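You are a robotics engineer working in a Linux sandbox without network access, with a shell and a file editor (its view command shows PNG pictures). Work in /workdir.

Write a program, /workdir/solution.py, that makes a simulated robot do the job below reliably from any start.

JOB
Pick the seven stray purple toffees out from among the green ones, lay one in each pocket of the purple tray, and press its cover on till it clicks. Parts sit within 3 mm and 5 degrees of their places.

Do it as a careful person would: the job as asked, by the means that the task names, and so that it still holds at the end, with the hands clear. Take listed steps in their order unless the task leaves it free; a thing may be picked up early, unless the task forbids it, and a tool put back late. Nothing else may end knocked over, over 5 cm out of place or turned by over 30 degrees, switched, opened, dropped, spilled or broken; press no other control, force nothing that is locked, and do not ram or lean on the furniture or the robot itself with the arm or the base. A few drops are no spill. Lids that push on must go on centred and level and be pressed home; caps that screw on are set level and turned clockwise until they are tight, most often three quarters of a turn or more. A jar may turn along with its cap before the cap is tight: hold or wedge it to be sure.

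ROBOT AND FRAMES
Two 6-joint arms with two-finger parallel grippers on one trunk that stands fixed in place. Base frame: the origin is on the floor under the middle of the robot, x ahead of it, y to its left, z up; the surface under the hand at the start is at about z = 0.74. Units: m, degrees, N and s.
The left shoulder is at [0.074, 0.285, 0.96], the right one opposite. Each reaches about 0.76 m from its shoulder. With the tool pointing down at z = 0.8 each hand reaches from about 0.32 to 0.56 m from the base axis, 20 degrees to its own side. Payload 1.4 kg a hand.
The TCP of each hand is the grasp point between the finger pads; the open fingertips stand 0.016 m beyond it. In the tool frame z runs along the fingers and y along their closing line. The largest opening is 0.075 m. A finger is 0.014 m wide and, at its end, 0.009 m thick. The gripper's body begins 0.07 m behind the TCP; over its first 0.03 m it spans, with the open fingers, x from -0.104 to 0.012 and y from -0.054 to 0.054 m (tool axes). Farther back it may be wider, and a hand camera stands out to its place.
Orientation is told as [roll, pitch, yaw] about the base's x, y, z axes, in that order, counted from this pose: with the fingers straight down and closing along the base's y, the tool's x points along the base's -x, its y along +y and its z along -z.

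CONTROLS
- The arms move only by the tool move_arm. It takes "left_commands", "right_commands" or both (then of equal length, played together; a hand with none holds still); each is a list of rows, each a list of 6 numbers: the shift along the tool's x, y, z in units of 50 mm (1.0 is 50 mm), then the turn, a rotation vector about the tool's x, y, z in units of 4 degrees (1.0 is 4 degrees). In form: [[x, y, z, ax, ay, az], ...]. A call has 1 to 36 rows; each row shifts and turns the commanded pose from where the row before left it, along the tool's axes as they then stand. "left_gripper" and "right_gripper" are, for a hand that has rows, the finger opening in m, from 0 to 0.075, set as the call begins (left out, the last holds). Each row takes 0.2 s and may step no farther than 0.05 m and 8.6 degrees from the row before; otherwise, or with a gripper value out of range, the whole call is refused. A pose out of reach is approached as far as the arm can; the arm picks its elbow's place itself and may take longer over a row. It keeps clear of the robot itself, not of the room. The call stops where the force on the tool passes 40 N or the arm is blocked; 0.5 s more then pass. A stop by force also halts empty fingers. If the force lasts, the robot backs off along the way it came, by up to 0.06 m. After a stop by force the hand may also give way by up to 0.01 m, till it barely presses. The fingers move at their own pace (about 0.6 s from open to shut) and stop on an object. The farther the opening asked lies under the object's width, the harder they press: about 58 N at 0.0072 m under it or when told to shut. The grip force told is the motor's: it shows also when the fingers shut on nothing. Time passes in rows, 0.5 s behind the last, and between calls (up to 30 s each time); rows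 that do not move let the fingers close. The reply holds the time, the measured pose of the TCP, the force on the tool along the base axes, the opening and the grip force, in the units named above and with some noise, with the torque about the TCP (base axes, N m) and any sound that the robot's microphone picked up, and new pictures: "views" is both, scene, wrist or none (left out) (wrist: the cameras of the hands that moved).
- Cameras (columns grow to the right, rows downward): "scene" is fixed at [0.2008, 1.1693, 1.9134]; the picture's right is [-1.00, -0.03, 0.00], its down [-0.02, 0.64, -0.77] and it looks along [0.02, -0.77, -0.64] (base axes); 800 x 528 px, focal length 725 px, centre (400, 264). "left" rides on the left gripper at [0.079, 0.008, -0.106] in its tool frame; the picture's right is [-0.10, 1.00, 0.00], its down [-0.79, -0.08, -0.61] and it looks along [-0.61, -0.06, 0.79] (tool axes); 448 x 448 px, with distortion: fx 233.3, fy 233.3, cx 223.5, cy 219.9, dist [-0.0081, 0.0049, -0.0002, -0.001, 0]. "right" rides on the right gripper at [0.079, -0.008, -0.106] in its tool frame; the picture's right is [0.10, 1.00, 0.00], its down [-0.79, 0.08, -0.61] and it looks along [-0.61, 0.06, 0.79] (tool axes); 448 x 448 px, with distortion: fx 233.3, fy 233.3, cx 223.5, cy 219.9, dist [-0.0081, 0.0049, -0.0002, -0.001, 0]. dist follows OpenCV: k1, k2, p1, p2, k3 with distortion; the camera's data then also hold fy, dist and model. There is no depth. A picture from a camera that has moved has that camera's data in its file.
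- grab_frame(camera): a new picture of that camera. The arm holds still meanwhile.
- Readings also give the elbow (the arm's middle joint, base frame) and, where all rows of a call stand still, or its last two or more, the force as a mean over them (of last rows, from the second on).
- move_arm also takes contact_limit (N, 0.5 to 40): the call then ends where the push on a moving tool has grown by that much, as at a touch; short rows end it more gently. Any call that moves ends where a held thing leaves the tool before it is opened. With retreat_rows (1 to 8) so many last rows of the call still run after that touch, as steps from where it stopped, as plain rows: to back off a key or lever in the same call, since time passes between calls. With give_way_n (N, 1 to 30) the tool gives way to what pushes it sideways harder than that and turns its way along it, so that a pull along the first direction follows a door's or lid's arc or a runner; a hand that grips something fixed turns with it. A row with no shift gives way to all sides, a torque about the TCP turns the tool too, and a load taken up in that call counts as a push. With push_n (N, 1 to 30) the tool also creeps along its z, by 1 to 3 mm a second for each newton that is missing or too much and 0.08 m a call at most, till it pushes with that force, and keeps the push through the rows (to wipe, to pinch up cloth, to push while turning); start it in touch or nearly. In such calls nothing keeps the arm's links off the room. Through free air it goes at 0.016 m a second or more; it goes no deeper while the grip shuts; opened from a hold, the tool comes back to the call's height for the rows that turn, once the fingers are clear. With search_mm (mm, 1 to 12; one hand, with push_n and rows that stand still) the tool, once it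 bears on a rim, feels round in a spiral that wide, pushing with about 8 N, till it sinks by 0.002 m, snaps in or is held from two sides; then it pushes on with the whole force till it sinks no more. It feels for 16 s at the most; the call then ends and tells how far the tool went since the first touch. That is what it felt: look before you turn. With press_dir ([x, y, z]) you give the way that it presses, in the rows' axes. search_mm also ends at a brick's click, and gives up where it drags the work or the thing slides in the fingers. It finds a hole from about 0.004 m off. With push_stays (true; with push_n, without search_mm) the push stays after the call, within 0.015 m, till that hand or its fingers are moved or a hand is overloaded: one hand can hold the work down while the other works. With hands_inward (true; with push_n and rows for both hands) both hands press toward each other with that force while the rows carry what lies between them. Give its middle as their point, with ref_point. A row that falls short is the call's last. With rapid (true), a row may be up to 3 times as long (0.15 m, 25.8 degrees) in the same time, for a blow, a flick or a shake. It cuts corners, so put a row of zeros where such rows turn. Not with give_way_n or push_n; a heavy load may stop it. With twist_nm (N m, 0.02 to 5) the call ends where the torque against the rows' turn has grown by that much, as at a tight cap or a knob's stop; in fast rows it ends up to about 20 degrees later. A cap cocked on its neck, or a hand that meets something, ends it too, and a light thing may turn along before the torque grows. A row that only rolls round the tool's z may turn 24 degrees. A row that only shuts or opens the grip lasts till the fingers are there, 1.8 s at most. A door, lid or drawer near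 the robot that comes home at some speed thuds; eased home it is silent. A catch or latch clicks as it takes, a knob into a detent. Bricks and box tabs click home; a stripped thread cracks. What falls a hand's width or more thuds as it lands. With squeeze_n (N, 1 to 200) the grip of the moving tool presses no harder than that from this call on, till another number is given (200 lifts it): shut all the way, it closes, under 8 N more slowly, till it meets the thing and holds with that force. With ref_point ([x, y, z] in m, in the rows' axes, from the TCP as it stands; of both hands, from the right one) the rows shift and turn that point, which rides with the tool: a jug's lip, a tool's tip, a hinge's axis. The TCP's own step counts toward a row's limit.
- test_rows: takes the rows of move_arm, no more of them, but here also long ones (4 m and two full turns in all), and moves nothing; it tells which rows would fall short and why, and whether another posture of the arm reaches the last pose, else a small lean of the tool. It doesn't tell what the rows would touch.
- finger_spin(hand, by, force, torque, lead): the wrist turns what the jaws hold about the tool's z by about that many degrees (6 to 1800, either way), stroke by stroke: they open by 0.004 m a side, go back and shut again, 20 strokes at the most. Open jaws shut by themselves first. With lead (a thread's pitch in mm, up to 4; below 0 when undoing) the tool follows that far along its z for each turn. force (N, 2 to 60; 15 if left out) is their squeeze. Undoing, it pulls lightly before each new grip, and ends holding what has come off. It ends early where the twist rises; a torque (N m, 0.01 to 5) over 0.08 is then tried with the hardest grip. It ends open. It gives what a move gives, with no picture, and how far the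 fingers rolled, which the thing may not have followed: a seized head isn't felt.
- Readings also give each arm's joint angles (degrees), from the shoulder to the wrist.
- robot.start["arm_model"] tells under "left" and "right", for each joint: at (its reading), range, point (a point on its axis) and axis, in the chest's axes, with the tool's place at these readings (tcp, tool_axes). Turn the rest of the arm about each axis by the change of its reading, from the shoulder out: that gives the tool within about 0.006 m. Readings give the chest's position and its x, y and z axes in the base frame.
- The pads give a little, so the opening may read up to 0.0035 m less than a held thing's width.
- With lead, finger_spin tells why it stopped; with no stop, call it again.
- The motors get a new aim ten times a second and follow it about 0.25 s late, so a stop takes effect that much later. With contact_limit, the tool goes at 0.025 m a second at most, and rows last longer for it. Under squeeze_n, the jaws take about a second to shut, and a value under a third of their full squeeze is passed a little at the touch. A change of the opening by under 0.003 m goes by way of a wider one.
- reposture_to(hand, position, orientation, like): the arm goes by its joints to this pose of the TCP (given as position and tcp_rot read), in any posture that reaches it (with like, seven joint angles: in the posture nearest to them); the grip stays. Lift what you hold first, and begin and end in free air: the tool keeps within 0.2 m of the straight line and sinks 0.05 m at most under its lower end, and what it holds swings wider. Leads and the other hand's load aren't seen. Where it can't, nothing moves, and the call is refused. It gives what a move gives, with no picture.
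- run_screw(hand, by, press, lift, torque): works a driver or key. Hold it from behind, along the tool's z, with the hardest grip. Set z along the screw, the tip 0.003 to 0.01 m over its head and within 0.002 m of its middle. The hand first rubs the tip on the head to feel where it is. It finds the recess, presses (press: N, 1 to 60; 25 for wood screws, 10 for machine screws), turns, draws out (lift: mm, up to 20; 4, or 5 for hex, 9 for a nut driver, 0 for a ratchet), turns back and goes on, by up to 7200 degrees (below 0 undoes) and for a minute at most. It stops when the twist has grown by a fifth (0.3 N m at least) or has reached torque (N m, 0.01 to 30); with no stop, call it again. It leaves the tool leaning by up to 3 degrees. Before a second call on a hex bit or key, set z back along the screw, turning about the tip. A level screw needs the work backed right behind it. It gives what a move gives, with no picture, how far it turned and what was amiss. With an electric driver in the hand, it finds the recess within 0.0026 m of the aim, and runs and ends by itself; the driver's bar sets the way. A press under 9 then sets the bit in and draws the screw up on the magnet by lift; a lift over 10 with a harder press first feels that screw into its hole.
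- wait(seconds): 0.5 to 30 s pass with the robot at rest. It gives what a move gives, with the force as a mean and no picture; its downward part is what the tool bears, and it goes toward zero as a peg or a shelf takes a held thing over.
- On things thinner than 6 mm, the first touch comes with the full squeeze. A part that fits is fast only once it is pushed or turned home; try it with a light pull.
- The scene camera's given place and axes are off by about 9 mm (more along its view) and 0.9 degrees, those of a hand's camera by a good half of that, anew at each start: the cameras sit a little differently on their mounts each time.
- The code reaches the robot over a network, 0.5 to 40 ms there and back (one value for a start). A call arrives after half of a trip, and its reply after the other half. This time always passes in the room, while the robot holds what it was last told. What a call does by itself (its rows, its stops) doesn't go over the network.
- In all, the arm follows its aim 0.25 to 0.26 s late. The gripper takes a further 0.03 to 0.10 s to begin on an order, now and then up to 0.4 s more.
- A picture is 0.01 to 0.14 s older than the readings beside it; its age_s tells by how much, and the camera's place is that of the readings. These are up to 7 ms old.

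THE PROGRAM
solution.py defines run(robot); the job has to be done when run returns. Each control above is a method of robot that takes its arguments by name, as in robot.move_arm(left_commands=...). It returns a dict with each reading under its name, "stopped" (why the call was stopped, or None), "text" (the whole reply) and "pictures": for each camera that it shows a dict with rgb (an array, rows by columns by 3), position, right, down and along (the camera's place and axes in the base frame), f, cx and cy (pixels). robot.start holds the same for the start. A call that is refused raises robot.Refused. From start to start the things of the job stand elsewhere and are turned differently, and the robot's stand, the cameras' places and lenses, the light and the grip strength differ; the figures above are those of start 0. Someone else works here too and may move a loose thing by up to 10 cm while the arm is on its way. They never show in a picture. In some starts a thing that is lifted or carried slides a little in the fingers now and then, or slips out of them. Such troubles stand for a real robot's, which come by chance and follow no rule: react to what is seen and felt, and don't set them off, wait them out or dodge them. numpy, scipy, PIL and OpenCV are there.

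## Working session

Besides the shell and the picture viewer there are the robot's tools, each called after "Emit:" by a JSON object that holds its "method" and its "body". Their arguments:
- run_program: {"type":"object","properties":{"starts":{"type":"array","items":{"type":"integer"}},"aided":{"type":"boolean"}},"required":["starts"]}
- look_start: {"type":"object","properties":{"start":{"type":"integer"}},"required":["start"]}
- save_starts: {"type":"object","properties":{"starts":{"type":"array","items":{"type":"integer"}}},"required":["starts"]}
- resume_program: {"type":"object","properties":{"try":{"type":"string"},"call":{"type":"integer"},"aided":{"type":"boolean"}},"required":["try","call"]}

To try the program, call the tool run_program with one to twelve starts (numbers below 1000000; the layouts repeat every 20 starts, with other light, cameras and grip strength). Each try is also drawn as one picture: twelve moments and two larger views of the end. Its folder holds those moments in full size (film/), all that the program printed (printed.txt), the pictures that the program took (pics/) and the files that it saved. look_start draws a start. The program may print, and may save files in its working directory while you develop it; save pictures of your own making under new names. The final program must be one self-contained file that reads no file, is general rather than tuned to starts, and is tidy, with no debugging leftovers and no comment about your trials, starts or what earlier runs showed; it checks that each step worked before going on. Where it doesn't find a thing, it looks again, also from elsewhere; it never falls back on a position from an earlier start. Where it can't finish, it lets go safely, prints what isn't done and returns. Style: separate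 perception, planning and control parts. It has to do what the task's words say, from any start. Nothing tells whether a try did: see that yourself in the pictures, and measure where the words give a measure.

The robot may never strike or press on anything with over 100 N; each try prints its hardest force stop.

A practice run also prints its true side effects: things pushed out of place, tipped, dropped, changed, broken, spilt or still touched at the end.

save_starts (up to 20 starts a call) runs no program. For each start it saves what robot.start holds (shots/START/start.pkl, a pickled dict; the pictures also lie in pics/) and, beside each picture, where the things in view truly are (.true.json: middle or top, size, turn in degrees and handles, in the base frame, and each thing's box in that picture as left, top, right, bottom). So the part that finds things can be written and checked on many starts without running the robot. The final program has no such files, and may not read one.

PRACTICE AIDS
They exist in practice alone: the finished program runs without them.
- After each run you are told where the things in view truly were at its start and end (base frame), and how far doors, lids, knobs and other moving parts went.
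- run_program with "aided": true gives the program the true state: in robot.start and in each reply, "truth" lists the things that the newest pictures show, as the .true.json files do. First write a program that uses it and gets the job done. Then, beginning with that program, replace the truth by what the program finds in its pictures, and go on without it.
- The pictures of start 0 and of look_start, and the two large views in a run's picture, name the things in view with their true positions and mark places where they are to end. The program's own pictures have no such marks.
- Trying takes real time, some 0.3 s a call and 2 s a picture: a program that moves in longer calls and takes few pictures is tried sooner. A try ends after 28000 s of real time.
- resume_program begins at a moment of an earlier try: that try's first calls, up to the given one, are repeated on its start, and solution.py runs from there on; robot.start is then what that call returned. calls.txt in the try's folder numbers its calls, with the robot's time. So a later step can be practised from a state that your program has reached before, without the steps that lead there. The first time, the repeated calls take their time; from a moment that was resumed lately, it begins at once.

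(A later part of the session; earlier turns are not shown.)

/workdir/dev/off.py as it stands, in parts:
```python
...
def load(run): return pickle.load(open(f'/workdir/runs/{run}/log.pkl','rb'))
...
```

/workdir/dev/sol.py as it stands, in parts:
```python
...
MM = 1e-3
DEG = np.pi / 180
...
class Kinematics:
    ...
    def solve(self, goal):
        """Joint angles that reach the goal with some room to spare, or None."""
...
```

```bash
cd /workdir && cat dev/p3.py dev/harness.py dev/off.py dev/show.py dev/an12.py dev/kin.py
```

```text
def within(x, y, z, turn):
    """A test for steer: the tool is no farther off than this along and about its own axes."""
    return lambda off: (np.abs(off[:3, 3]) < (x, y, z)).all() and np.linalg.norm(rotvec(off[:3, :3])) < turn


def need(found, what):
    if found is None or found is False:
        raise Setback(what)
    return found


class Job:
    """The steps of the job, each checked before the next."""

    PARKED = tool_pose((0.28, 0.40, 0.98), 0)
    TRAY_LOOKOUTS = [(0.28, -0.33), (0.31, -0.52), (0.3, -0.15), (0.45, -0.35), (0.33, 0.0), (0.45, -0.55)]
    TOFFEE_LOOKOUTS = [(0.31, -0.02), (0.36, 0.1), (0.36, -0.22), (0.25, 0.1), (0.45, 0.02), (0.25, -0.15),
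                       (0.48, -0.22), (0.42, -0.4), (0.3, -0.45), (0.4, -0.56)]
    COVER_LOOKOUTS = [(0.52, -0.3), (0.5, -0.5), (0.4, -0.3), (0.5, -0.12), (0.3, -0.35), (0.35, -0.55), (0.35, 0.0)]

    def __init__(self, robot):
        self.left, self.right = Hand(robot, "left"), Hand(robot, "right")
        self.tray = None
        self.states = ["unclear"] * len(POCKETS)
        self.loose = []         # purple toffees that are not in a pocket
        self.clearings = []     # places in the bin that the right hand took toffees from
        self.bin_middle = None
        self.closed = False

    # Looking

    def calibrate(self, hand):
        """Find the fingertips against the bare table until two pictures agree."""
        towards_middle = 1 if hand is self.right else -1
        mounts = []
        for y, yaw, lean in ((0.2, 0, 20), (0.25, 10, 25), (0.15, 20, 20), (0.3, -15, 15), (0.1, 25, 25), (0.2, 35, 30),
                             (0.35, 0, 10), (0.3, -30, 20)):
            hand.swing(tool_pose((0.44, -towards_middle * y, 0.94), towards_middle * yaw * DEG, lean * DEG),
                       opening=FULL_OPENING)
            view = hand.eye.view
            mount = find_fingertips(view, inverse(hand.reading()) @ view.pose, hand.read("width"))
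            dbg('mount', None if mount is None else mount[:3, 3] / MM)
            if mount is None:
                continue
            for earlier in mounts:
                if np.linalg.norm(gap(earlier, mount)[:3]) < 1.2 * MM:
                    hand.eye.mount = moved(earlier, gap(earlier, mount) / 2)
                    return
            mounts.append(mount)
        raise Setback(f"the {hand.side} fingertips don't show clearly")

    def look_at(self, hand, target, distance, opening=0.0, **options):
        """Take a picture of the target; False if there is no pose for it."""
        tool = viewpoint(hand, np.asarray(target), distance, **options)
        if tool is not None:
            hand.swing(tool, opening=opening)
        return tool is not None

    def locate_tray(self):
        last_seen = [] if self.tray is None else [self.tray[:2, 3]]
        for x, y in last_seen + self.TRAY_LOOKOUTS:
            if self.look_at(self.right, (x, y, TABLE_Z), 0.3, leans=(-15, -5, 5, 15, 25)):
                tray = find_tray(self.right.eye, (x, y), 0.2)
                if tray is not None:
                    self.tray = tray
                    return
        raise Setback("the tray is not to be seen")

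    def inspect_tray(self):
        """Look into every pocket, from elsewhere too if one is unclear."""
        if self.tray is None:
            self.locate_tray()
        self.states = ["unclear"] * len(POCKETS)
        for distance, leans in ((0.235, (-20, -15, -10, -5, 0, 10)), (0.27, (-10, 0, 10, 20))):
            need(self.look_at(self.right, shifted(self.tray, x=0.01)[:3, 3], distance, leans=leans, rise=0.46),
                 "the tray is out of reach")
            tray = follow_tray(self.right.eye, self.tray)
            if tray is None:
                self.locate_tray()
                continue
            self.tray = tray
            self.states = [pocket_state(self.right.eye, pocket) if state == "unclear" else state
                           for pocket, state in zip(pocket_poses(tray), self.states)]
            dbg(self.states)
            if "unclear" not in self.states:
                return

    def pockets(self, state):
        """The pockets in that state, those nearest the plate first since they are hardest to see."""
        chosen = [pocket for pocket, now in zip(pocket_poses(self.tray), self.states) if now == state]
        return sorted(chosen, key=lambda pocket: pocket[0, 3])

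    def note_toffees(self, found):
        for toffee in found:
            if all(apart(toffee, pocket) > 12 * MM for pocket in self.pockets("filled")):
                self.loose = [other for other in self.loose if apart(other, toffee) > 25 * MM] + [toffee]

    def survey(self):
        """Look round until as many loose toffees are known as there are pockets to fill."""
        self.loose = []
        for x, y in self.TOFFEE_LOOKOUTS:
            if self.look_at(self.right, (x, y, LYING_Z), 0.28, rise=0.33):
                self.note_toffees(find_toffees(self.right.eye, np.array([x, y]), 0.22))
            if len(self.loose) >= len(POCKETS) - self.states.count("filled"):
                break
        need(bool(self.loose), "no more purple toffees are to be seen")
        if self.bin_middle is None:
            self.bin_middle = np.mean([toffee[:2, 3] for toffee in self.loose], axis=0)

    def examine(self, hand, toffee):
        """A close look at a toffee: its pose and the room round it."""
        need(self.look_at(hand, toffee[:3, 3], 0.2, rise=0.36), "a toffee is out of reach")
        found = find_toffees(hand.eye, toffee[:3, 3], 0.13)
        toffee = need(min(found, key=lambda other: apart(other, toffee) if found else 0, default=None), "a toffee is gone")
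        return flattened(toffee), Surroundings(hand.eye, flattened(toffee))

    # Toffees

    def pick(self, hand, toffee, grip):
        """Take the toffee and lift it; gives the tool's pose in its frame."""
        def above(height):
            def aim():
                nonlocal toffee
                toffee = flattened(need(follow_toffee(hand.eye, toffee), "a toffee is gone"))
                return shifted(toffee @ grip.tool, z=height)
            return aim

        hand.swing(shifted(toffee @ grip.tool, z=LIFT), opening=grip.opening)
        hand.go(above(22 * MM)())
        slack = (grip.opening - 2 * TOFFEE_HALF[0]) / 4
        need(hand.steer(above(17 * MM), within(3 * MM, min(slack, 1.5 * MM), 4 * MM, 2.5 * DEG)), "the hand won't settle")
        hand.nudge(gap(hand.pose(), toffee @ grip.tool), step=0.008)
        if not hand.steer(above(0), within(4 * MM, 2 * slack, 1.5 * MM, 4 * DEG), tries=2):
            need(gap(toffee @ grip.tool, hand.pose())[2] < 4 * MM, "the fingers met something")
        hand.grip(0, rest=6, squeeze_n=20)
        need(hand.holds() and abs(hand.read("width") - 2 * TOFFEE_HALF[0]) < 3.5 * MM, "the grip missed")
        tool = inverse(need(follow_toffee(hand.eye, toffee), "the grip missed")) @ hand.pose()
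        dbg('grip', tool[:3, 3] / MM, 'planned', grip.tool[:3, 3] / MM)
        hand.rise(LIFT + 4 * MM)
        return self.check_hold(hand, tool)

    def check_hold(self, hand, tool):
        need(hand.holds(), "a toffee slipped out")
        if camera_x(hand, hand.pose()) < PLATE_X - 5 * MM:
            return tool
        toffee = follow_held_toffee(hand.eye, hand.pose() @ inverse(tool))
        return tool if toffee is None else inverse(toffee) @ hand.pose()

    def release(self, hand):
        hand.grip(hand.read("width") + 6.5 * MM, look=False)
        hand.rise(LIFT, look=False)

    def lay_down(self, hand, tool, place):
        """Lay the held toffee on a clear place in the bin."""
        place = need(way_to_put(hand, place, tool, 38 * MM), "the clear place is out of reach")
        hand.swing(shifted(place @ tool, z=LIFT))
        tool = self.check_hold(hand, tool)
        hand.go(shifted(place @ tool, z=20 * MM), look=False)
        hand.nudge(gap(hand.pose(), shifted(place @ tool, z=1 * MM)), step=0.008, look=False)
        need(hand.holds(), "a toffee slipped out")
        self.release(hand)
        self.loose.append(place)

    def put_in_pocket(self, tool, pocket):
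        hand = self.right
        pocket = need(way_to_put(hand, pocket, tool, 38 * MM), "the pocket is out of reach")
        in_tray = inverse(self.tray) @ pocket
        depth = DECK_H - POCKET_FLOOR_H

        def goal(height):
            return shifted(self.tray @ in_tray @ tool, z=depth + height)

        def above(height, close=True):
            def aim():
                nonlocal tool
                tool = self.check_hold(hand, tool)
                tray = follow_tray(hand.eye, self.tray, close)
                self.tray = need(tray, "the tray has moved")
                return goal(height)
            return aim

        def corners():
            return transform(inverse(self.tray @ in_tray) @ hand.pose() @ inverse(tool), underside(TOFFEE_HALF))

        def lined_up(_):
            off = corners() - underside(TOFFEE_HALF)
            return np.abs(off[:, :2]).max() < 1.1 * MM and np.abs(off[:, 2] - depth - 3 * MM).max() < 3 * MM

        stage = goal(55 * MM)
        hand.swing(shifted(stage, x=max(PLATE_X + 25 * MM - camera_x(hand, stage), 0)))
        hand.go(above(16 * MM, close=False)())
        hand.nudge(gap(hand.pose(), above(3 * MM)()), step=0.008)
        for _ in range(3):
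            hand.steer(above(3 * MM), lined_up)
            hand.nudge(gap(hand.pose(), goal(-6.5 * MM)), step=0.004)
            for again in (True, False):
                error = gap(hand.pose(), above(-6.5 * MM)())
                sunk = depth - TOFFEE_HALF[2] - corners()[:, 2].max()
                dbg('sunk', sunk / MM, (corners() - underside(TOFFEE_HALF)).ravel() / MM)
                if sunk > 2.8 * MM:
                    return self.release(hand)
                if again:
                    hand.nudge(error * (0.5, 0.5, 0.7, 0, 0, 0), step=0.004)
            hand.rise(7 * MM)
        raise Setback("a toffee won't go into its pocket")

    def slide(self, hand, press, shift):
        """Draw a toffee along the floor with the fingertips on its back."""
        hand.swing(shifted(press, z=LIFT), opening=SLIDING_OPENING, look=False)
        hand.go(shifted(press, z=12 * MM), look=False)
        hand.nudge(gap(hand.pose(), shifted(press, z=-6 * MM)), step=0.005, look=False)
        hand.nudge(np.r_[np.multiply(shift, 1 + 3 * MM / np.linalg.norm(shift)), 0, 0, 0, 0], step=0.004, look=False)
        hand.rise(LIFT, look=False)

    def free_clearings(self, toffee):
        return [place for place in self.clearings if all(apart(place, other) > 0.04 for other in self.loose + [toffee])]

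    def fetch(self, toffee):
        """One step towards getting this toffee into a pocket, by the right hand."""
        hand = self.right
        toffee, surroundings = self.examine(hand, toffee)
        self.loose = [other for other in self.loose if apart(other, toffee) > 25 * MM]
        plan = plan_move(hand, toffee, self.pockets("empty"), surroundings, self.bin_middle)
        if plan is not None:
            grip, pocket = plan
            tool = self.pick(hand, toffee, grip)
            if abs(toffee[2, 3] - LYING_Z) < 8 * MM and apart(toffee, self.tray) > 0.15:
                self.clearings = [place for place in self.clearings if apart(place, toffee) > 0.03] + [toffee]
            self.put_in_pocket(tool, pocket)
            return self.inspect_tray()
        if self.bring_nearer(toffee):
            return
        press, shift = need(plan_slide(hand, toffee, surroundings, self.bin_middle), "there is no way to grip a toffee")
        self.slide(hand, press, shift)
        self.loose.append(shifted(toffee, *shift))

    def bring_nearer(self, toffee):
        """Have the left hand lay the toffee where the right hand took one; False if it can't."""
        hand, places = self.left, self.free_clearings(toffee)
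        if not any(hand.can_work_at(toffee @ grip.tool, grip.opening) for grip in TOFFEE_GRIPS[::6]) or not places:
            return False
        self.look_at(self.right, self.tray[:3, 3], 0.27)
        if hand.eye.mount is None:
            self.calibrate(hand)
        else:
            hand.swing(tool_pose((0.32, 0.17, 0.95), -30 * DEG, 10 * DEG), look=False)
        toffee, surroundings = self.examine(hand, toffee)
        grip, place = need(plan_move(hand, toffee, places, surroundings, self.bin_middle), "there is no way to grip a toffee")
        self.lay_down(hand, self.pick(hand, toffee, grip), place)
        self.park()
        return True

    def park(self):
        hand = self.left
        if hand.pose()[2, 3] < 0.93:
            hand.swing(tool_pose((0.32, 0.14, 0.95), -30 * DEG, 10 * DEG), look=False)
        hand.swing(self.PARKED, look=False)

    def let_go(self, hand):
        """After a setback: set down what is held, and get the hand up out of the way."""
        if hand.holds():
            for _ in range(12):
                before = hand.pose()[2, 3]
                hand.nudge((0, 0, -min(10 * MM, before - TABLE_Z - 0.02), 0, 0, 0), step=0.005, look=False)
                if before - hand.pose()[2, 3] < 4 * MM:
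                    break
            hand.grip(hand.read("width") + 6.5 * MM, look=False)
        if hand.pose()[2, 3] < 0.82:
            hand.rise(0.835 - hand.pose()[2, 3], look=False)

    def fill_tray(self):
        setbacks = 0
        for _ in range(60):
            try:
                if self.right.eye.mount is None:
                    self.calibrate(self.right)
                if "unclear" in self.states:
                    self.inspect_tray()
                if self.states.count("filled") == len(POCKETS):
                    return True
                if not self.loose:
                    self.survey()
                self.loose.sort(key=lambda toffee: self.right.arm.distance(toffee[:3, 3]))
                toffee = self.loose.pop(0)
                direct = plan_move(self.right, toffee, self.pockets("empty"), None, self.bin_middle)
                if direct is not None or toffee[0, 3] < 0.24 or not self.bring_nearer(toffee):
                    self.fetch(toffee)
            except Setback as setback:
                print("Trying again:", setback)
                setbacks += 1
                self.let_go(self.left)
                self.let_go(self.right)
                self.park()
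                self.loose, self.states = [], ["unclear"] * len(POCKETS)
                if setbacks > 8:
                    break
        return False

    # The cover

    def locate_cover(self):
        for x, y in self.COVER_LOOKOUTS:
            if self.look_at(self.right, (x, y, TABLE_Z + HANDLE_H), 0.24, opening=FULL_OPENING, rise=0.33):
                cover = find_cover(self.right.eye, (x, y), 0.2)
                if cover is not None:
                    return cover
        raise Setback("the cover is not to be seen")

    def take_cover(self, cover):
        """Grip the handle and lift; gives the tool's pose in the cover's frame."""
        hand = self.right
        grip = need(plan_cover_grip(hand, cover, self.tray), "the cover is out of reach")

        def above(height):
            def aim():
                nonlocal cover
                cover = need(follow_cover(hand.eye, cover), "the cover has moved")
                return shifted(cover @ grip.tool, z=height)
            return aim

        hand.swing(shifted(cover @ grip.tool, z=40 * MM), opening=grip.opening)
        need(hand.steer(above(28 * MM), within(3 * MM, 2.5 * MM, 5 * MM, 2.5 * DEG)), "the hand won't settle")
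        hand.nudge(gap(hand.pose(), cover @ grip.tool), step=0.01)
        hand.steer(above(0), within(2 * MM, 2 * MM, 2 * MM, 1.5 * DEG), tries=4)
        hand.grip(0, rest=6, squeeze_n=45)
        need(hand.holds(), "the grip missed the handle")
        tool = inverse(need(follow_cover(hand.eye, cover), "the grip missed the handle")) @ hand.pose()
        hand.rise(45 * MM)
        return self.check_cover_hold(tool)

    def check_cover_hold(self, tool):
        hand = self.right
        need(hand.holds(), "the cover slipped out")
        cover = hand.pose() @ inverse(tool)
        fit = eye_fit = hand.eye.fit(match_cover, cover, np.array([1 * MM, 3 * MM, 2 * MM, 3 * DEG, 0.5 * DEG, 0.5 * DEG]), WIDE)
        dbg('cover held', gap(np.eye(4), inverse(cover) @ fit.pose) / ([MM] * 3 + [DEG] * 3), fit.hits.mean())
        return tool

    def press_cover_on(self, tool):
        hand = self.right
        home = need(way_to_put(hand, shifted(self.tray, z=COVER_HOME_H), tool, 30 * MM), "the tray is out of reach")
        in_tray = inverse(self.tray) @ home
        rim = underside(COVER_HALF * (1, 1, 0))

        def goal(height):
            return shifted(self.tray @ in_tray @ tool, z=height)

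        def above(height, close=True):
            def aim():
                nonlocal tool
                tool = self.check_cover_hold(tool)
                self.tray = need(follow_tray(hand.eye, self.tray, close), "the tray has moved")
                return goal(height)
            return aim

        def off():
            return transform(inverse(self.tray @ in_tray) @ hand.pose() @ inverse(tool), rim) - rim

        def lined_up(_):
            return np.abs(off()[:, :2]).max() < 1.2 * MM and np.abs(off()[:, 2] - 14 * MM).max() < 3.5 * MM

        hand.swing(goal(55 * MM))
        hand.go(above(26 * MM, close=False)())
        hand.nudge(gap(hand.pose(), above(14 * MM)()), step=0.008)
        hand.steer(above(14 * MM), lined_up)
        hand.sounds.clear()
        hand.nudge(gap(hand.pose(), goal(2 * MM)), step=0.004)
        for _ in range(8):
            above(0)()
            dbg('off', off().ravel() / MM)
            clicked = any("snap" in sound or "click" in sound for sound in hand.sounds)
            hand.nudge((0, 0, -4 * MM, 0, 0, 0))
            if clicked:
                break
        hand.rise(-1 * MM, look=False)
        need(clicked, "the cover didn't click")
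        hand.grip(hand.read("width") + 16 * MM, look=False)
        hand.rise(LIFT, look=False)

    def close_tray(self):
        for _ in range(5):
            try:
                self.press_cover_on(self.take_cover(self.locate_cover()))
                self.look_at(self.right, self.tray[:3, 3], 0.27, leans=(-10, 0, 10))
                return True
            except Setback as setback:
                print("Trying again:", setback)
                self.let_go(self.right)
        return False

    def run(self):
        self.park()
        if not self.fill_tray():
            print("Not done:", len(POCKETS) - self.states.count("filled"), "pockets lack a toffee, and the cover is off.")
        elif not self.close_tray():
            print("Not done: the cover is not pressed on.")
        else:
            print("Done.")


def run(robot):
    Job(robot).run()


import pickle as _pk, traceback as _tb
class _Spy:
    def __init__(s,r): s._r=r; s.start=r.start; s.Refused=r.Refused; s.log=[('start',{},r.start,'')]
    def __getattr__(s,n):
        f=getattr(s._r,n)
        def g(*a,**k):
            r=f(*a,**k); who='>'.join(x.name for x in _tb.extract_stack()[:-1] if x.filename==g.__code__.co_filename and x.name not in('run','play','straight'))
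            s.log.append((n,k,r,who)); h='left' if 'left_commands' in k else 'right'
            if n!='test_rows' and h+'_position' in r:
                _tr.append(f"{len(s.log)-1} {r['time']} {who} {h[0]} {r[h+'_position']} {r[h+'_tcp_rot']} F{r[h+'_force']} w{r[h+'_width']} g{r[h+'_grasp_force']} {r['stopped'] or ''} {[(a,v) for a,v in r.items() if 'reach' in a or 'sound' in a or 'hear' in a] or ''}")
            return r
        return g
_tr=[]
def dbg(*a): _tr.append('   # '+' '.join(str(np.round(x,2)) if isinstance(x,(np.ndarray,float)) else str(x) for x in a))
_run=run
def run(robot):
    spy=_Spy(robot); np.set_printoptions(suppress=True,linewidth=200)
    try: _run(spy)
    finally:
        _pk.dump(spy.log,open('log.pkl','wb')); open('trace.txt','w').write('\n'.join(_tr)+'\n')
_maps=[]
def dbg_map(s,blue,taken):
    import os
    if os.path.exists('calls.txt') or 'runs' in os.getcwd():
        _maps.append(0); im=np.dstack([np.clip(np.nan_to_num(blue)*200,0,255)]*3).astype('uint8'); im[...,2]=np.maximum(im[...,2],taken*140); cv2.imwrite(f'map{len(_maps):02d}.png',im)
import sys,pickle; sys.path.insert(0,'/workdir/dev')
from sol import *
from mont import mont
np.set_printoptions(suppress=True,linewidth=200,precision=2)
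def load(run): return pickle.load(open(f'/workdir/runs/{run}/log.pkl','rb'))
class FakeRobot:
    def __init__(s,L): s.start=L[0][2]
def hand_at(L,i,side='right',h=None):
    h=h or Hand(FakeRobot(L),side); h.reply=L[i][2]; r=h.reading()
    h.eye.take(h.reply['pictures'][side],r,h.arm.bearing(r[:3,3])); return h
import sys,pickle,cv2,numpy as np
from mont import mont
run=sys.argv[1];ids=[int(a) for a in sys.argv[2].split(',')];cols=int(sys.argv[3]);sc=float(sys.argv[4])
box=[int(a) for a in sys.argv[5].split(',')] if len(sys.argv)>5 else [0,0,448,448]
L=pickle.load(open(f'/workdir/runs/{run}/log.pkl','rb'));ims=[]
for i in ids:
    for c,p in L[i][2].get('pictures',{}).items():
        im=((p['rgb'][box[1]:box[3],box[0]:box[2],::-1]/255.)**.7*255).astype('uint8');im=cv2.resize(im,None,fx=sc,fy=sc,interpolation=cv2.INTER_CUBIC if sc>1 else cv2.INTER_AREA)
        cv2.putText(im,str(i),(3,16),0,.6,(0,255,255),2);ims.append(im)
mont(ims,cols,'/workdir/tmp/a.png')
from off import *
from kin import truth
from scipy.optimize import least_squares
import sol
D={}
for s in (3,5,16):
    L=load(f'012_start{s}');h=hand_at(L,2);e=h.eye;e.mount=find_fingertips(e.view,inverse(e.reading)@e.view.pose,h.read('width'))
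    T=truth(s);tr=[t for t in T if t['name']=='tasting tray'][0];TR=flat_pose(*tr['centre'][:2],.74,tr['yaw']*DEG)
    TF=[flat_pose(*t['centre'],t['yaw']*DEG) for t in T if t['name']=='purple toffee']
    rows=[]
    for i in range(4,len(L)):
        hand_at(L,i,h=h);r=e.reading
        if i==4: find_tray(e,TR[:2,3],.05)
        if r[1,3]<-.17:
            f=find_tray(e,TR[:2,3],.05)
            if f is None: print('miss',i);continue
            things=[(match_tray,TR)];C=TR@inverse(f)@e.camera()
        else:
            F=find_toffees(e,np.array([.32,0.03]),.22)
            if len(F)<3: continue
            pairs=[(f,min(TF,key=lambda t:apart(t,f))) for f in F];things=[(match_toffee,t) for f,t in pairs]
            a=np.array([f[:3,3] for f,t in pairs]);b=np.array([t[:3,3] for f,t in pairs]);R=Rotation.align_vectors(b-b.mean(0),a-a.mean(0))[0].as_matrix()
            C=pose(R,b.mean(0)-R@a.mean(0))@e.camera()
        x=np.zeros(6)
        for rad in (6,4,3,2.5):
            M=[m(e.view,inverse(moved(C,x))@t,rad) for m,t in things]
            x=robust_fit(lambda x:np.concatenate([m.errors(e.view,inverse(moved(C,x))@t) for m,(_,t) in zip(M,things)]),[.1]*3+[1]*3,rad/5,x)
        H=moved(C,x)@inverse(e.mount);g=gap(r,H);q=np.array(h.read('joint angles'))[h.arm.used]*DEG
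        rows.append((i,r,g,q,h.arm.forward(q)[1],len(things)))
        b=h.arm.bearing(r[:3,3])
        print(s,i,len(things),(q/DEG).round(),'pos',g[:3]/MM,'rot base',g[3:]/DEG,'arm',rotation([0,0,-b])@g[3:]/DEG)
    D[s]=rows
pickle.dump(D,open('/workdir/tmp/err.pkl','wb'))
import numpy as np, json, pickle
from scipy.spatial.transform import Rotation as Rot
R0=np.diag([-1.,1,-1])
def rotv(v): return Rot.from_rotvec(v).as_matrix()
def rpy(a): return Rot.from_euler('xyz',a,degrees=True).as_matrix()@R0
def T_of(R,p):
    T=np.eye(4);T[:3,:3]=R;T[:3,3]=p;return T
def inv(T):
    return T_of(T[:3,:3].T,-T[:3,:3].T@T[:3,3])
class Arm:
    def __init__(s,start,hand):
        m=start['arm_model'][hand]; k=[0,1,3,4,5,6]
        s.at=np.radians(np.array(m['at'])[k]); s.rng=np.radians(np.array(m['range'])[k])
        c=np.array(start['chest position'])
        s.pt=np.array(m['point'])[k]+c; s.ax=np.array(m['axis'])[k]; s.ax/=np.linalg.norm(s.ax,axis=1)[:,None]
        R=np.array(m['tool_axes']).T; u,_,v=np.linalg.svd(R)
        s.T0=T_of(u@v,np.array(m['tcp'])+c)
    def fk(s,q,jac=False):
        T=np.eye(4);P=[];A=[]
        for i in range(6):
            P.append(T[:3,:3]@s.pt[i]+T[:3,3]);A.append(T[:3,:3]@s.ax[i])
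            R=rotv(s.ax[i]*(q[i]-s.at[i])); T=T@T_of(R,s.pt[i]-R@s.pt[i])
        T=T@s.T0
        if not jac: return T
        P=np.array(P);A=np.array(A)
        return T,np.vstack([np.cross(A,T[:3,3]-P).T,A.T]),P,A
    def ik(s,G,q=None):
        q=s.at.copy() if q is None else q.copy()
        for it in range(60):
            T,J,_,_=s.fk(q,True)
            e=np.r_[G[:3,3]-T[:3,3],0.2*Rot.from_matrix(G[:3,:3]@T[:3,:3].T).as_rotvec()]
            J=J.copy();J[3:]*=0.2
            if np.linalg.norm(e)<1e-4: break
            d=np.linalg.solve(J.T@J+1e-5*np.eye(6),J.T@e); d*=min(1,0.4/np.abs(d).max())
            q=np.clip(q+d,s.rng[:,0],s.rng[:,1])
        return q,np.linalg.norm(e)
def tool_R(yaw,lean=0):
    return rotv([0,0,np.radians(yaw)])@rotv([0,-np.radians(lean),0])@R0
def truth(s):
    T={}
    for c in ['scene','left','right']:
        for t in json.load(open(f'/workdir/shots/{s}/pics/000_{c}.true.json'))['things']:
            T[(t['name'],tuple(t['centre']))]=t
    return list(T.values())
```

```bash
cd /workdir/dev && python3 an12.py 2>&1 | tail -70
```

```text
3 5 1 [-38.  18. 117.  62.  80.  40.] pos [-7.73 -6.61 -9.07] rot base [-4.12 -2.82  4.21] arm [-2.65 -4.23  4.21]
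3 6 1 [-16.  -6. 134.  53.  97.  64.] pos [-2.62 -3.63 -0.82] rot base [-3.09 -3.04  3.15] arm [-2.5  -3.55  3.15]
3 7 1 [-26.  27. 106.  67.  84.  18.] pos [-3.72 -5.06 -9.2 ] rot base [-3.45 -4.06  4.08] arm [-1.98 -4.95  4.08]
3 8 1 [-15.  -6. 134.  48.  93.  29.] pos [-1.1  -4.26 -0.68] rot base [-3.36 -3.41  2.91] arm [-2.62 -4.01  2.91]
3 9 1 [ -9.  29. 101.  70.  91.  -8.] pos [ 0.77 -2.59 -8.36] rot base [-1.8  -4.92  3.64] arm [-0.88 -5.17  3.64]
3 10 1 [-14.  -6. 134.  48.  86. -13.] pos [ 0.72 -3.71 -0.5 ] rot base [-3.27 -4.48  3.13] arm [-2.17 -5.1   3.13]
3 11 1 [  8.  20. 113.  63.  96. -36.] pos [ 3.57  3.63 -5.74] rot base [-0.03 -5.19  3.49] arm [ 0.2  -5.19  3.49]
3 12 1 [-12.  -6. 133.  52.  80. -56.] pos [ 2.07 -3.22 -0.22] rot base [-2.25 -5.08  3.27] arm [-0.94 -5.48  3.27]
3 13 1 [ 19.   7. 129.  56. 100. -60.] pos [ 4.12  7.75 -2.34] rot base [ 1.   -4.68  3.3 ] arm [ 0.9 -4.7  3.3]
3 14 1 [-12.  -4. 132.  57.  78. -91.] pos [ 2.64 -1.55  0.39] rot base [-1.6  -5.39  3.28] arm [-0.24 -5.62  3.28]
3 15 1 [ 15.   2. 139.  39.  78. -65.] pos [3.71 5.82 0.79] rot base [ 0.49 -5.98  2.85] arm [-0.89 -5.94  2.85]
3 16 1 [ 11.   5. 138.  34.  83. -29.] pos [2.76 4.58 0.27] rot base [-0.64 -5.73  3.2 ] arm [-1.69 -5.51  3.2 ]
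3 17 1 [  5.   6. 137.  32.  89.   5.] pos [1.84 2.58 0.04] rot base [-1.85 -5.17  3.2 ] arm [-2.49 -4.89  3.2 ]
3 18 1 [-27.  10. 132.  34.  84. -26.] pos [-0.73 -6.56 -0.8 ] rot base [-3.93 -3.83  2.93] arm [-1.73 -5.21  2.93]
3 19 1 [-32.  11. 131.  34.  89.   8.] pos [-2.91 -6.86 -1.28] rot base [-4.15 -2.87  3.21] arm [-2.14 -4.57  3.21]
3 20 1 [-36.  10. 132.  36.  95.  43.] pos [-5.3  -7.31 -1.71] rot base [-3.81 -1.92  3.25] arm [-2.17 -3.67  3.25]
3 21 5 [45. 38. 79. 60. 95. 45.] pos [-1.38 11.76 -0.56] rot base [ 1.15 -4.66  2.97] arm [-2.64 -4.    2.97]
3 22 5 [47. 40. 78. 58. 89.  2.] pos [ 0.   12.81 -0.88] rot base [ 2.   -5.39  2.54] arm [-2.63 -5.11  2.54]
3 23 4 [ 49.  39.  79.  59.  82. -40.] pos [-0.54 14.56 -1.29] rot base [ 3.2  -5.25  2.49] arm [-1.79 -5.88  2.49]
3 24 3 [ 54.  54.  57.  66.  82. -35.] pos [-1.66 17.08 -0.77] rot base [ 3.6  -4.86  2.59] arm [-1.84 -5.76  2.59]
5 4 1 [-8. 22. 96. 77. 90. -0.] pos [ 3.68 -0.79 -5.03] rot base [-2.26 -2.06 -2.32] arm [-1.97 -2.33 -2.32]
5 5 1 [-24.   9. 124.  57.  78.  48.] pos [ 3.81 -2.92 -4.57] rot base [-2.67 -0.6  -1.65] arm [-2.58 -0.91 -1.65]
5 6 1 [ -1. -10. 135.  56.  98.  78.] pos [ 2.73 -3.93 -0.62] rot base [-1.66 -2.59 -2.86] arm [-1.86 -2.44 -2.86]
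5 7 1 [-18.  19. 112.  64.  82.  26.] pos [ 2.74 -3.21 -5.25] rot base [-2.86 -1.28 -2.16] arm [-2.68 -1.62 -2.16]
5 8 1 [ -1. -12. 137.  51.  95.  44.] pos [ 2.82 -2.35 -0.9 ] rot base [-1.46 -2.5  -3.13] arm [-1.63 -2.4  -3.13]
5 9 1 [ -0.  24. 105.  68.  88.  -1.] pos [ 2.42 -1.   -4.75] rot base [-2.6  -2.62 -2.57] arm [-2.64 -2.57 -2.57]
5 10 1 [ -0. -14. 137.  48.  88.  -0.] pos [ 1.33 -0.84 -0.27] rot base [-1.06 -2.25 -2.97] arm [-1.12 -2.23 -2.97]
5 11 1 [ 17.  18. 112.  65.  94. -27.] pos [ 0.97  1.46 -3.75] rot base [-1.49 -3.45 -2.68] arm [-2.01 -3.18 -2.68]
5 12 1 [ -1. -13. 137.  51.  81. -45.] pos [-0.05 -1.48 -0.32] rot base [-0.89 -1.7  -2.74] arm [-0.81 -1.74 -2.74]
5 13 1 [ 29.   7. 126.  58.  99. -50.] pos [-0.09  2.34 -2.45] rot base [-0.33 -3.74 -2.8 ] arm [-1.16 -3.57 -2.8 ]
5 14 1 [ -1. -11. 136.  57.  78. -81.] pos [-1.12 -2.53 -0.24] rot base [-1.06 -1.69 -2.61] arm [-0.94 -1.76 -2.61]
5 15 1 [ 42.  23. 120.  50.  96. -38.] pos [-0.57  3.61 -4.24] rot base [-0.73 -3.61 -2.55] arm [-2.46 -2.74 -2.55]
5 16 1 [ 25.   0. 140.  37.  80. -54.] pos [-1.67  0.88 -0.18] rot base [-0.52 -2.41 -2.93] arm [-1.43 -2.01 -2.93]
5 17 1 [ 27.  32. 109.  56.  91. -13.] pos [ 1.26  2.87 -5.51] rot base [-1.57 -3.72 -2.53] arm [-2.96 -2.74 -2.53]
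5 18 1 [ 22.   2. 138.  33.  85. -18.] pos [ 0.23  2.15 -0.56] rot base [-0.63 -2.34 -2.95] arm [-1.47 -1.93 -2.95]
5 19 1 [ 12.  32. 108.  57.  85.  11.] pos [ 2.31  1.58 -6.1 ] rot base [-2.46 -2.96 -2.07] arm [-3.23 -2.09 -2.07]
5 20 1 [ 17.   3. 138.  33.  91.  17.] pos [ 2.04  1.33 -1.31] rot base [-0.74 -2.59 -2.96] arm [-1.56 -2.19 -2.96]
5 21 1 [-12.  31. 109.  56.  91. -12.] pos [ 2.65 -1.66 -5.01] rot base [-2.23 -2.44 -2.36] arm [-1.52 -2.93 -2.36]
5 22 1 [-18.   2. 139.  32.  85. -17.] pos [ 1.41 -2.33 -0.54] rot base [-1.26 -1.78 -2.93] arm [-0.68 -2.08 -2.93]
5 23 1 [-21.  21. 119.  53.  85.   3.] pos [ 2.54 -3.28 -4.9 ] rot base [-2.37 -1.56 -2.38] arm [-1.82 -2.19 -2.38]
5 24 1 [-22.   2. 138.  31.  91.  18.] pos [ 2.36 -3.78 -0.77] rot base [-1.5  -1.82 -2.85] arm [-0.79 -2.22 -2.85]
5 25 1 [-25.   7. 133.  43.  87.  25.] pos [ 2.85 -3.29 -1.89] rot base [-1.9  -1.58 -2.59] arm [-1.36 -2.06 -2.59]
5 26 1 [-25.   2. 139.  34.  94.  53.] pos [ 2.88 -4.79 -0.57] rot base [-1.54 -1.68 -2.59] arm [-0.9  -2.09 -2.59]
5 27 4 [45. 35. 85. 54. 97. 45.] pos [ 1.71  3.77 -3.25] rot base [ 0.39 -2.44 -3.13] arm [-1.51 -1.96 -3.13]
5 28 6 [46. 35. 85. 52. 90.  2.] pos [-0.29  3.91 -3.94] rot base [ 0.21 -2.66 -3.38] arm [-1.8  -1.97 -3.38]
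5 29 6 [ 48.  34.  86.  54.  83. -41.] pos [-2.42  2.67 -3.97] rot base [-0.13 -2.26 -3.39] arm [-1.73 -1.47 -3.39]
5 30 4 [ 53.  48.  67.  58.  84. -36.] pos [-3.16  4.03 -5.01] rot base [ 0.63 -2.54 -3.36] arm [-1.62 -2.06 -3.36]
5 31 4 [52. 49. 65. 58. 90.  7.] pos [-3.52  6.16 -5.7 ] rot base [ 0.47 -2.77 -3.07] arm [-1.9  -2.07 -3.07]
16 4 1 [-8. 24. 94. 77. 90. -0.] pos [ 4.13  1.49 -1.02] rot base [1.24 0.85 1.27] arm [1.11 1.01 1.27]
16 5 1 [-24.   4. 131.  53.  79.  54.] pos [ 2.28  2.72 -0.17] rot base [1.02 0.56 1.39] arm [0.96 0.65 1.39]
16 6 1 [  7. -12. 138.  53. 101.  88.] pos [-1.09 -0.15 -1.55] rot base [0.16 1.75 1.15] arm [0.48 1.69 1.15]
16 7 1 [-12.  16. 117.  59.  83.  32.] pos [ 2.96  1.17 -0.03] rot base [0.78 0.59 1.25] arm [0.76 0.61 1.25]
16 8 1 [  8. -13. 139.  48.  99.  53.] pos [-0.53 -1.   -1.89] rot base [-0.03  1.7   1.12] arm [0.28 1.68 1.12]
16 9 1 [  6.  23. 107.  64.  90.   6.] pos [ 3.55 -0.35 -0.51] rot base [0.72 0.99 1.08] arm [0.84 0.89 1.08]
16 10 1 [ 10. -14. 139.  44.  93.   9.] pos [ 0.68 -1.64 -1.89] rot base [0.18 1.26 1.33] arm [0.39 1.21 1.33]
16 11 1 [ 24.  20. 111.  62.  96. -20.] pos [ 4.07 -1.73 -1.07] rot base [0.44 1.37 0.74] arm [0.8  1.2  0.74]
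16 12 1 [ 12. -14. 139.  46.  86. -33.] pos [ 1.6  -0.96 -2.21] rot base [0.33 1.16 1.54] arm [0.48 1.11 1.54]
16 13 1 [ 37.  11. 124.  56. 101. -41.] pos [ 4.45 -0.89 -2.12] rot base [-0.03  1.75  1.03] arm [0.61 1.64 1.03]
16 14 1 [ 12. -14. 139.  50.  82. -68.] pos [ 1.33  0.15 -2.12] rot base [0.64 1.1  1.46] arm [0.77 1.02 1.46]
16 15 1 [ 34.   1. 140.  31.  84. -45.] pos [ 3.01 -2.78 -2.67] rot base [-0.26  1.09  1.24] arm [0.34 1.07 1.24]
16 16 1 [ 30.   3. 138.  28.  89. -10.] pos [ 2.1  -2.92 -2.07] rot base [-0.27  1.06  1.44] arm [0.28 1.06 1.44]
16 17 1 [ 25.   3. 138.  28.  95.  24.] pos [ 1.36 -2.78 -2.45] rot base [-0.49  1.27  1.59] arm [0.11 1.36 1.59]
16 18 1 [ -8.  -0. 142.  28.  90.  -8.] pos [ 2.15  0.81 -2.29] rot base [0.74 1.02 1.44] arm [0.55 1.13 1.44]
16 19 1 [-13.  -1. 142.  28.  95.  26.] pos [ 1.07  1.67 -2.23] rot base [0.87 1.08 1.67] arm [0.61 1.24 1.67]
16 20 1 [-18.  -3. 144.  33. 100.  61.] pos [ 0.9   2.36 -2.43] rot base [1.23 1.36 1.73] arm [0.83 1.63 1.73]
16 21 5 [46. 33. 88. 51. 99. 46.] pos [ 1.18 -7.02 -5.72] rot base [-1.2   1.35  1.55] arm [0.18 1.8  1.55]
16 22 5 [48. 33. 88. 48. 92.  4.] pos [ 4.29 -7.36 -5.48] rot base [-0.83  1.15  1.2 ] arm [0.29 1.39 1.2 ]
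16 23 5 [ 50.  33.  89.  50.  85. -39.] pos [ 4.17 -5.72 -6.28] rot base [-0.87  1.24  1.13] arm [0.35 1.47 1.13]
16 24 4 [ 56.  45.  71.  54.  85. -34.] pos [ 3.78 -6.95 -6.52] rot base [-0.45  0.85  1.15] arm [0.42 0.86 1.15]
16 25 5 [53. 47. 68. 53. 92.  8.] pos [ 2.84 -6.42 -6.  ] rot base [-1.11  0.93  1.55] arm [0.08 1.44 1.55]
```

View /workdir/start0/pics/000_scene.png

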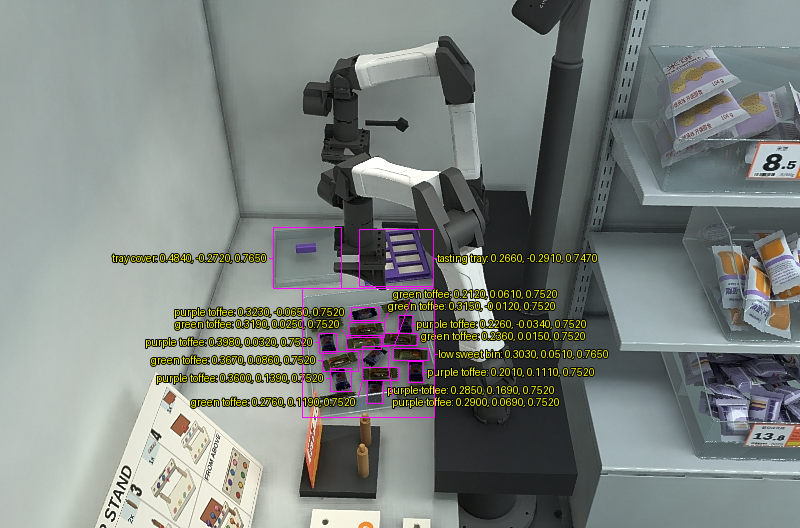

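```bash
cd /workdir/dev && cat > an13.py <<'EOF'
import pickle,numpy as np
np.set_printoptions(suppress=True,linewidth=200,precision=2)
D=pickle.load(open('/workdir/tmp/err.pkl','rb'));DEG=np.pi/180;MM=1e-3
def design(r,q,J,kind):
    cols=[J]
    R=r[:3,:3]
    if 'tool' in kind:
        cols.append(np.block([[R,np.zeros((3,3))],[np.zeros((3,3)),R]]))
    if 'toolrot' in kind:
        cols.append(np.vstack([np.zeros((3,3)),R]))
    if 'grav' in kind:
        tau=J[2]  # tool-weight torque
        cols.append((J*tau[None,:])[:,1:4])
    if 'gain' in kind:
        cols.append(J*(q-np.array([0,.3,2,.9,1.57,0]))[None,:])
    if 'z' in kind:
        cols.append(np.eye(6)[:,:3])
    return np.hstack(cols)
for kind in [(),('tool',),('grav',),('tool','grav'),('tool','gain'),('tool','grav','z'),('tool','grav','gain')]:
  for s,rows in D.items():
    W=np.array([1/MM]*3+[1/(0.25*DEG)]*3)
    A=np.vstack([design(r,q,J,kind)*W[:,None] for i,r,g,q,J,n in rows]);b=np.concatenate([g*W for i,r,g,q,J,n in rows])
    x=np.linalg.solve(A.T@A+np.eye(A.shape[1])*100,A.T@b);res=(b-A@x).reshape(-1,6)/W
    print(kind,s,'rms mm',res[:,:3].std(0)/MM,'deg',res[:,3:].std(0)/DEG,'dq',x[:6]/DEG,'rest',x[6:]*1000)
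EOF
python3 an13.py
```

```text
() 3 rms mm [1.74 4.19 4.25] deg [0.5  0.44 0.28] dq [ 1.54 -3.23  3.98 -5.45  1.86 -1.7 ] rest []
() 5 rms mm [1.32 1.46 2.7 ] deg [0.39 0.23 0.26] dq [ 0.62 -0.96  1.63 -2.77  1.59  3.47] rest []
() 16 rms mm [1.3  2.65 1.04] deg [0.23 0.16 0.2 ] dq [-0.69  1.45 -0.98  0.74 -0.72 -1.99] rest []
('tool',) 3 rms mm [2.14 3.83 2.82] deg [0.2  0.24 0.25] dq [ 1.64 -2.34  5.48 -7.15  1.48 -1.73] rest [ -3.63  -1.97 -10.43  11.85 -15.78   2.38]
('tool',) 5 rms mm [1.52 1.44 1.79] deg [0.44 0.22 0.26] dq [ 0.62 -0.34  2.61 -4.16  1.5   1.41] rest [-1.11  1.48 -7.13  2.3  -5.99 35.83]
('tool',) 16 rms mm [1.54 2.29 0.98] deg [0.21 0.15 0.2 ] dq [-0.84  1.58 -1.55  1.27 -0.82 -0.69] rest [  1.51  -0.45   1.54   2.47  -3.13 -25.3 ]
('grav',) 3 rms mm [1.88 4.57 2.18] deg [0.51 0.59 0.28] dq [ 1.54 -4.96  5.89 -4.87  1.86 -1.71] rest [-102.18  178.84 -190.29]
('grav',) 5 rms mm [0.98 1.61 1.21] deg [0.4  0.36 0.26] dq [ 0.63 -2.32  2.31 -2.36  1.6   3.48] rest [ -77.94   54.75 -142.35]
('grav',) 16 rms mm [0.6  2.52 0.52] deg [0.23 0.15 0.2 ] dq [-0.69  1.65 -2.37  0.65 -0.72 -1.99] rest [  14.81 -120.94   39.55]
('tool', 'grav') 3 rms mm [1.87 3.86 1.75] deg [0.22 0.4  0.25] dq [ 1.63 -3.89  6.79 -6.7   1.52 -1.79] rest [ -4.25  -1.87  -8.84  10.81 -14.96   3.22 -78.1  127.57 -45.04]
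('tool', 'grav') 5 rms mm [1.15 1.29 1.12] deg [0.4  0.32 0.26] dq [ 0.61 -2.13  2.81 -3.12  1.5   1.79] rest [ -1.66   1.07  -3.16   2.24  -3.05  29.21 -74.32  41.81 -96.1 ]
('tool', 'grav') 16 rms mm [0.86 2.1  0.5 ] deg [0.21 0.19 0.2 ] dq [-0.82  1.65 -2.88  1.55 -0.81 -0.77] rest [  1.8   -0.41   2.93   2.26  -2.09 -23.7   13.82 -98.33 -14.36]
('tool', 'gain') 3 rms mm [1.6  2.59 1.84] deg [0.25 0.41 0.59] dq [ 1.27 -2.96  4.31 -5.32  1.33 -1.65] rest [ -3.15  -1.61  -3.26  13.22 -16.93  -6.05  14.62  38.52  14.12  -0.86 -31.63  -4.23]
('tool', 'gain') 5 rms mm [1.24 1.07 1.12] deg [0.39 0.37 0.33] dq [ 0.47 -0.84  2.49 -3.65  1.45  1.42] rest [-1.31  1.49 -4.44  3.32 -4.15 33.81  4.82 12.83 -4.32 -6.97  3.   -4.85]
('tool', 'gain') 16 rms mm [1.44 1.14 1.  ] deg [0.21 0.14 0.26] dq [-0.32  1.54 -1.12  0.82 -0.71 -0.67] rest [  0.59  -0.95   0.21   0.8   -3.13 -20.74 -12.66 -16.4  -12.21 -12.4    7.8    1.68]
('tool', 'grav', 'z') 3 rms mm [0.48 0.91 0.67] deg [0.18 0.17 0.26] dq [ 0.42 -0.4   1.04 -4.8   1.35 -1.65] rest [ -0.59  -0.76  -1.42  13.18 -11.32 -19.98  -6.68   6.15 -51.72 -13.8    4.25   2.06]
('tool', 'grav', 'z') 5 rms mm [0.78 0.74 0.68] deg [0.41 0.25 0.26] dq [ 0.35 -0.7   0.74 -2.76  1.39  1.7 ] rest [ -0.27   1.6    0.1    3.79  -0.85  26.38 -41.18 -10.61 -68.29  -5.24  -0.65   1.98]
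('tool', 'grav', 'z') 16 rms mm [0.52 0.7  0.48] deg [0.19 0.12 0.2 ] dq [-0.19 -0.17 -0.16  0.98 -0.76 -0.82] rest [ -0.25  -0.76  -1.68   2.51  -4.49 -11.92 -26.08 -35.43 -14.91   7.38  -0.38  -2.61]
('tool', 'grav', 'gain') 3 rms mm [1.62 2.61 1.59] deg [0.24 0.38 0.6 ] dq [ 1.27 -4.06  6.03 -5.48  1.32 -1.63] rest [  -3.24   -1.57   -5.1    13.45  -16.56   -6.34  -87.58  143.35 -104.04   14.69   12.14   11.64    7.86  -26.69   -4.24]
('tool', 'grav', 'gain') 5 rms mm [0.88 1.   0.92] deg [0.41 0.34 0.34] dq [ 0.45 -1.46  2.49 -3.03  1.45  1.6 ] rest [  -1.      1.4    -3.14    3.25   -2.51   30.37  -34.32   22.66 -127.12    5.11   14.09    3.51   11.75    3.05   -4.23]
('tool', 'grav', 'gain') 16 rms mm [0.77 1.13 0.48] deg [0.2  0.13 0.26] dq [-0.32  2.47 -3.27  1.3  -0.71 -0.85] rest [   0.79   -0.77    2.51    0.97   -2.76  -17.73   71.45 -155.51   53.95  -12.7    10.12   -5.97  -10.67    2.64    2.03]
```

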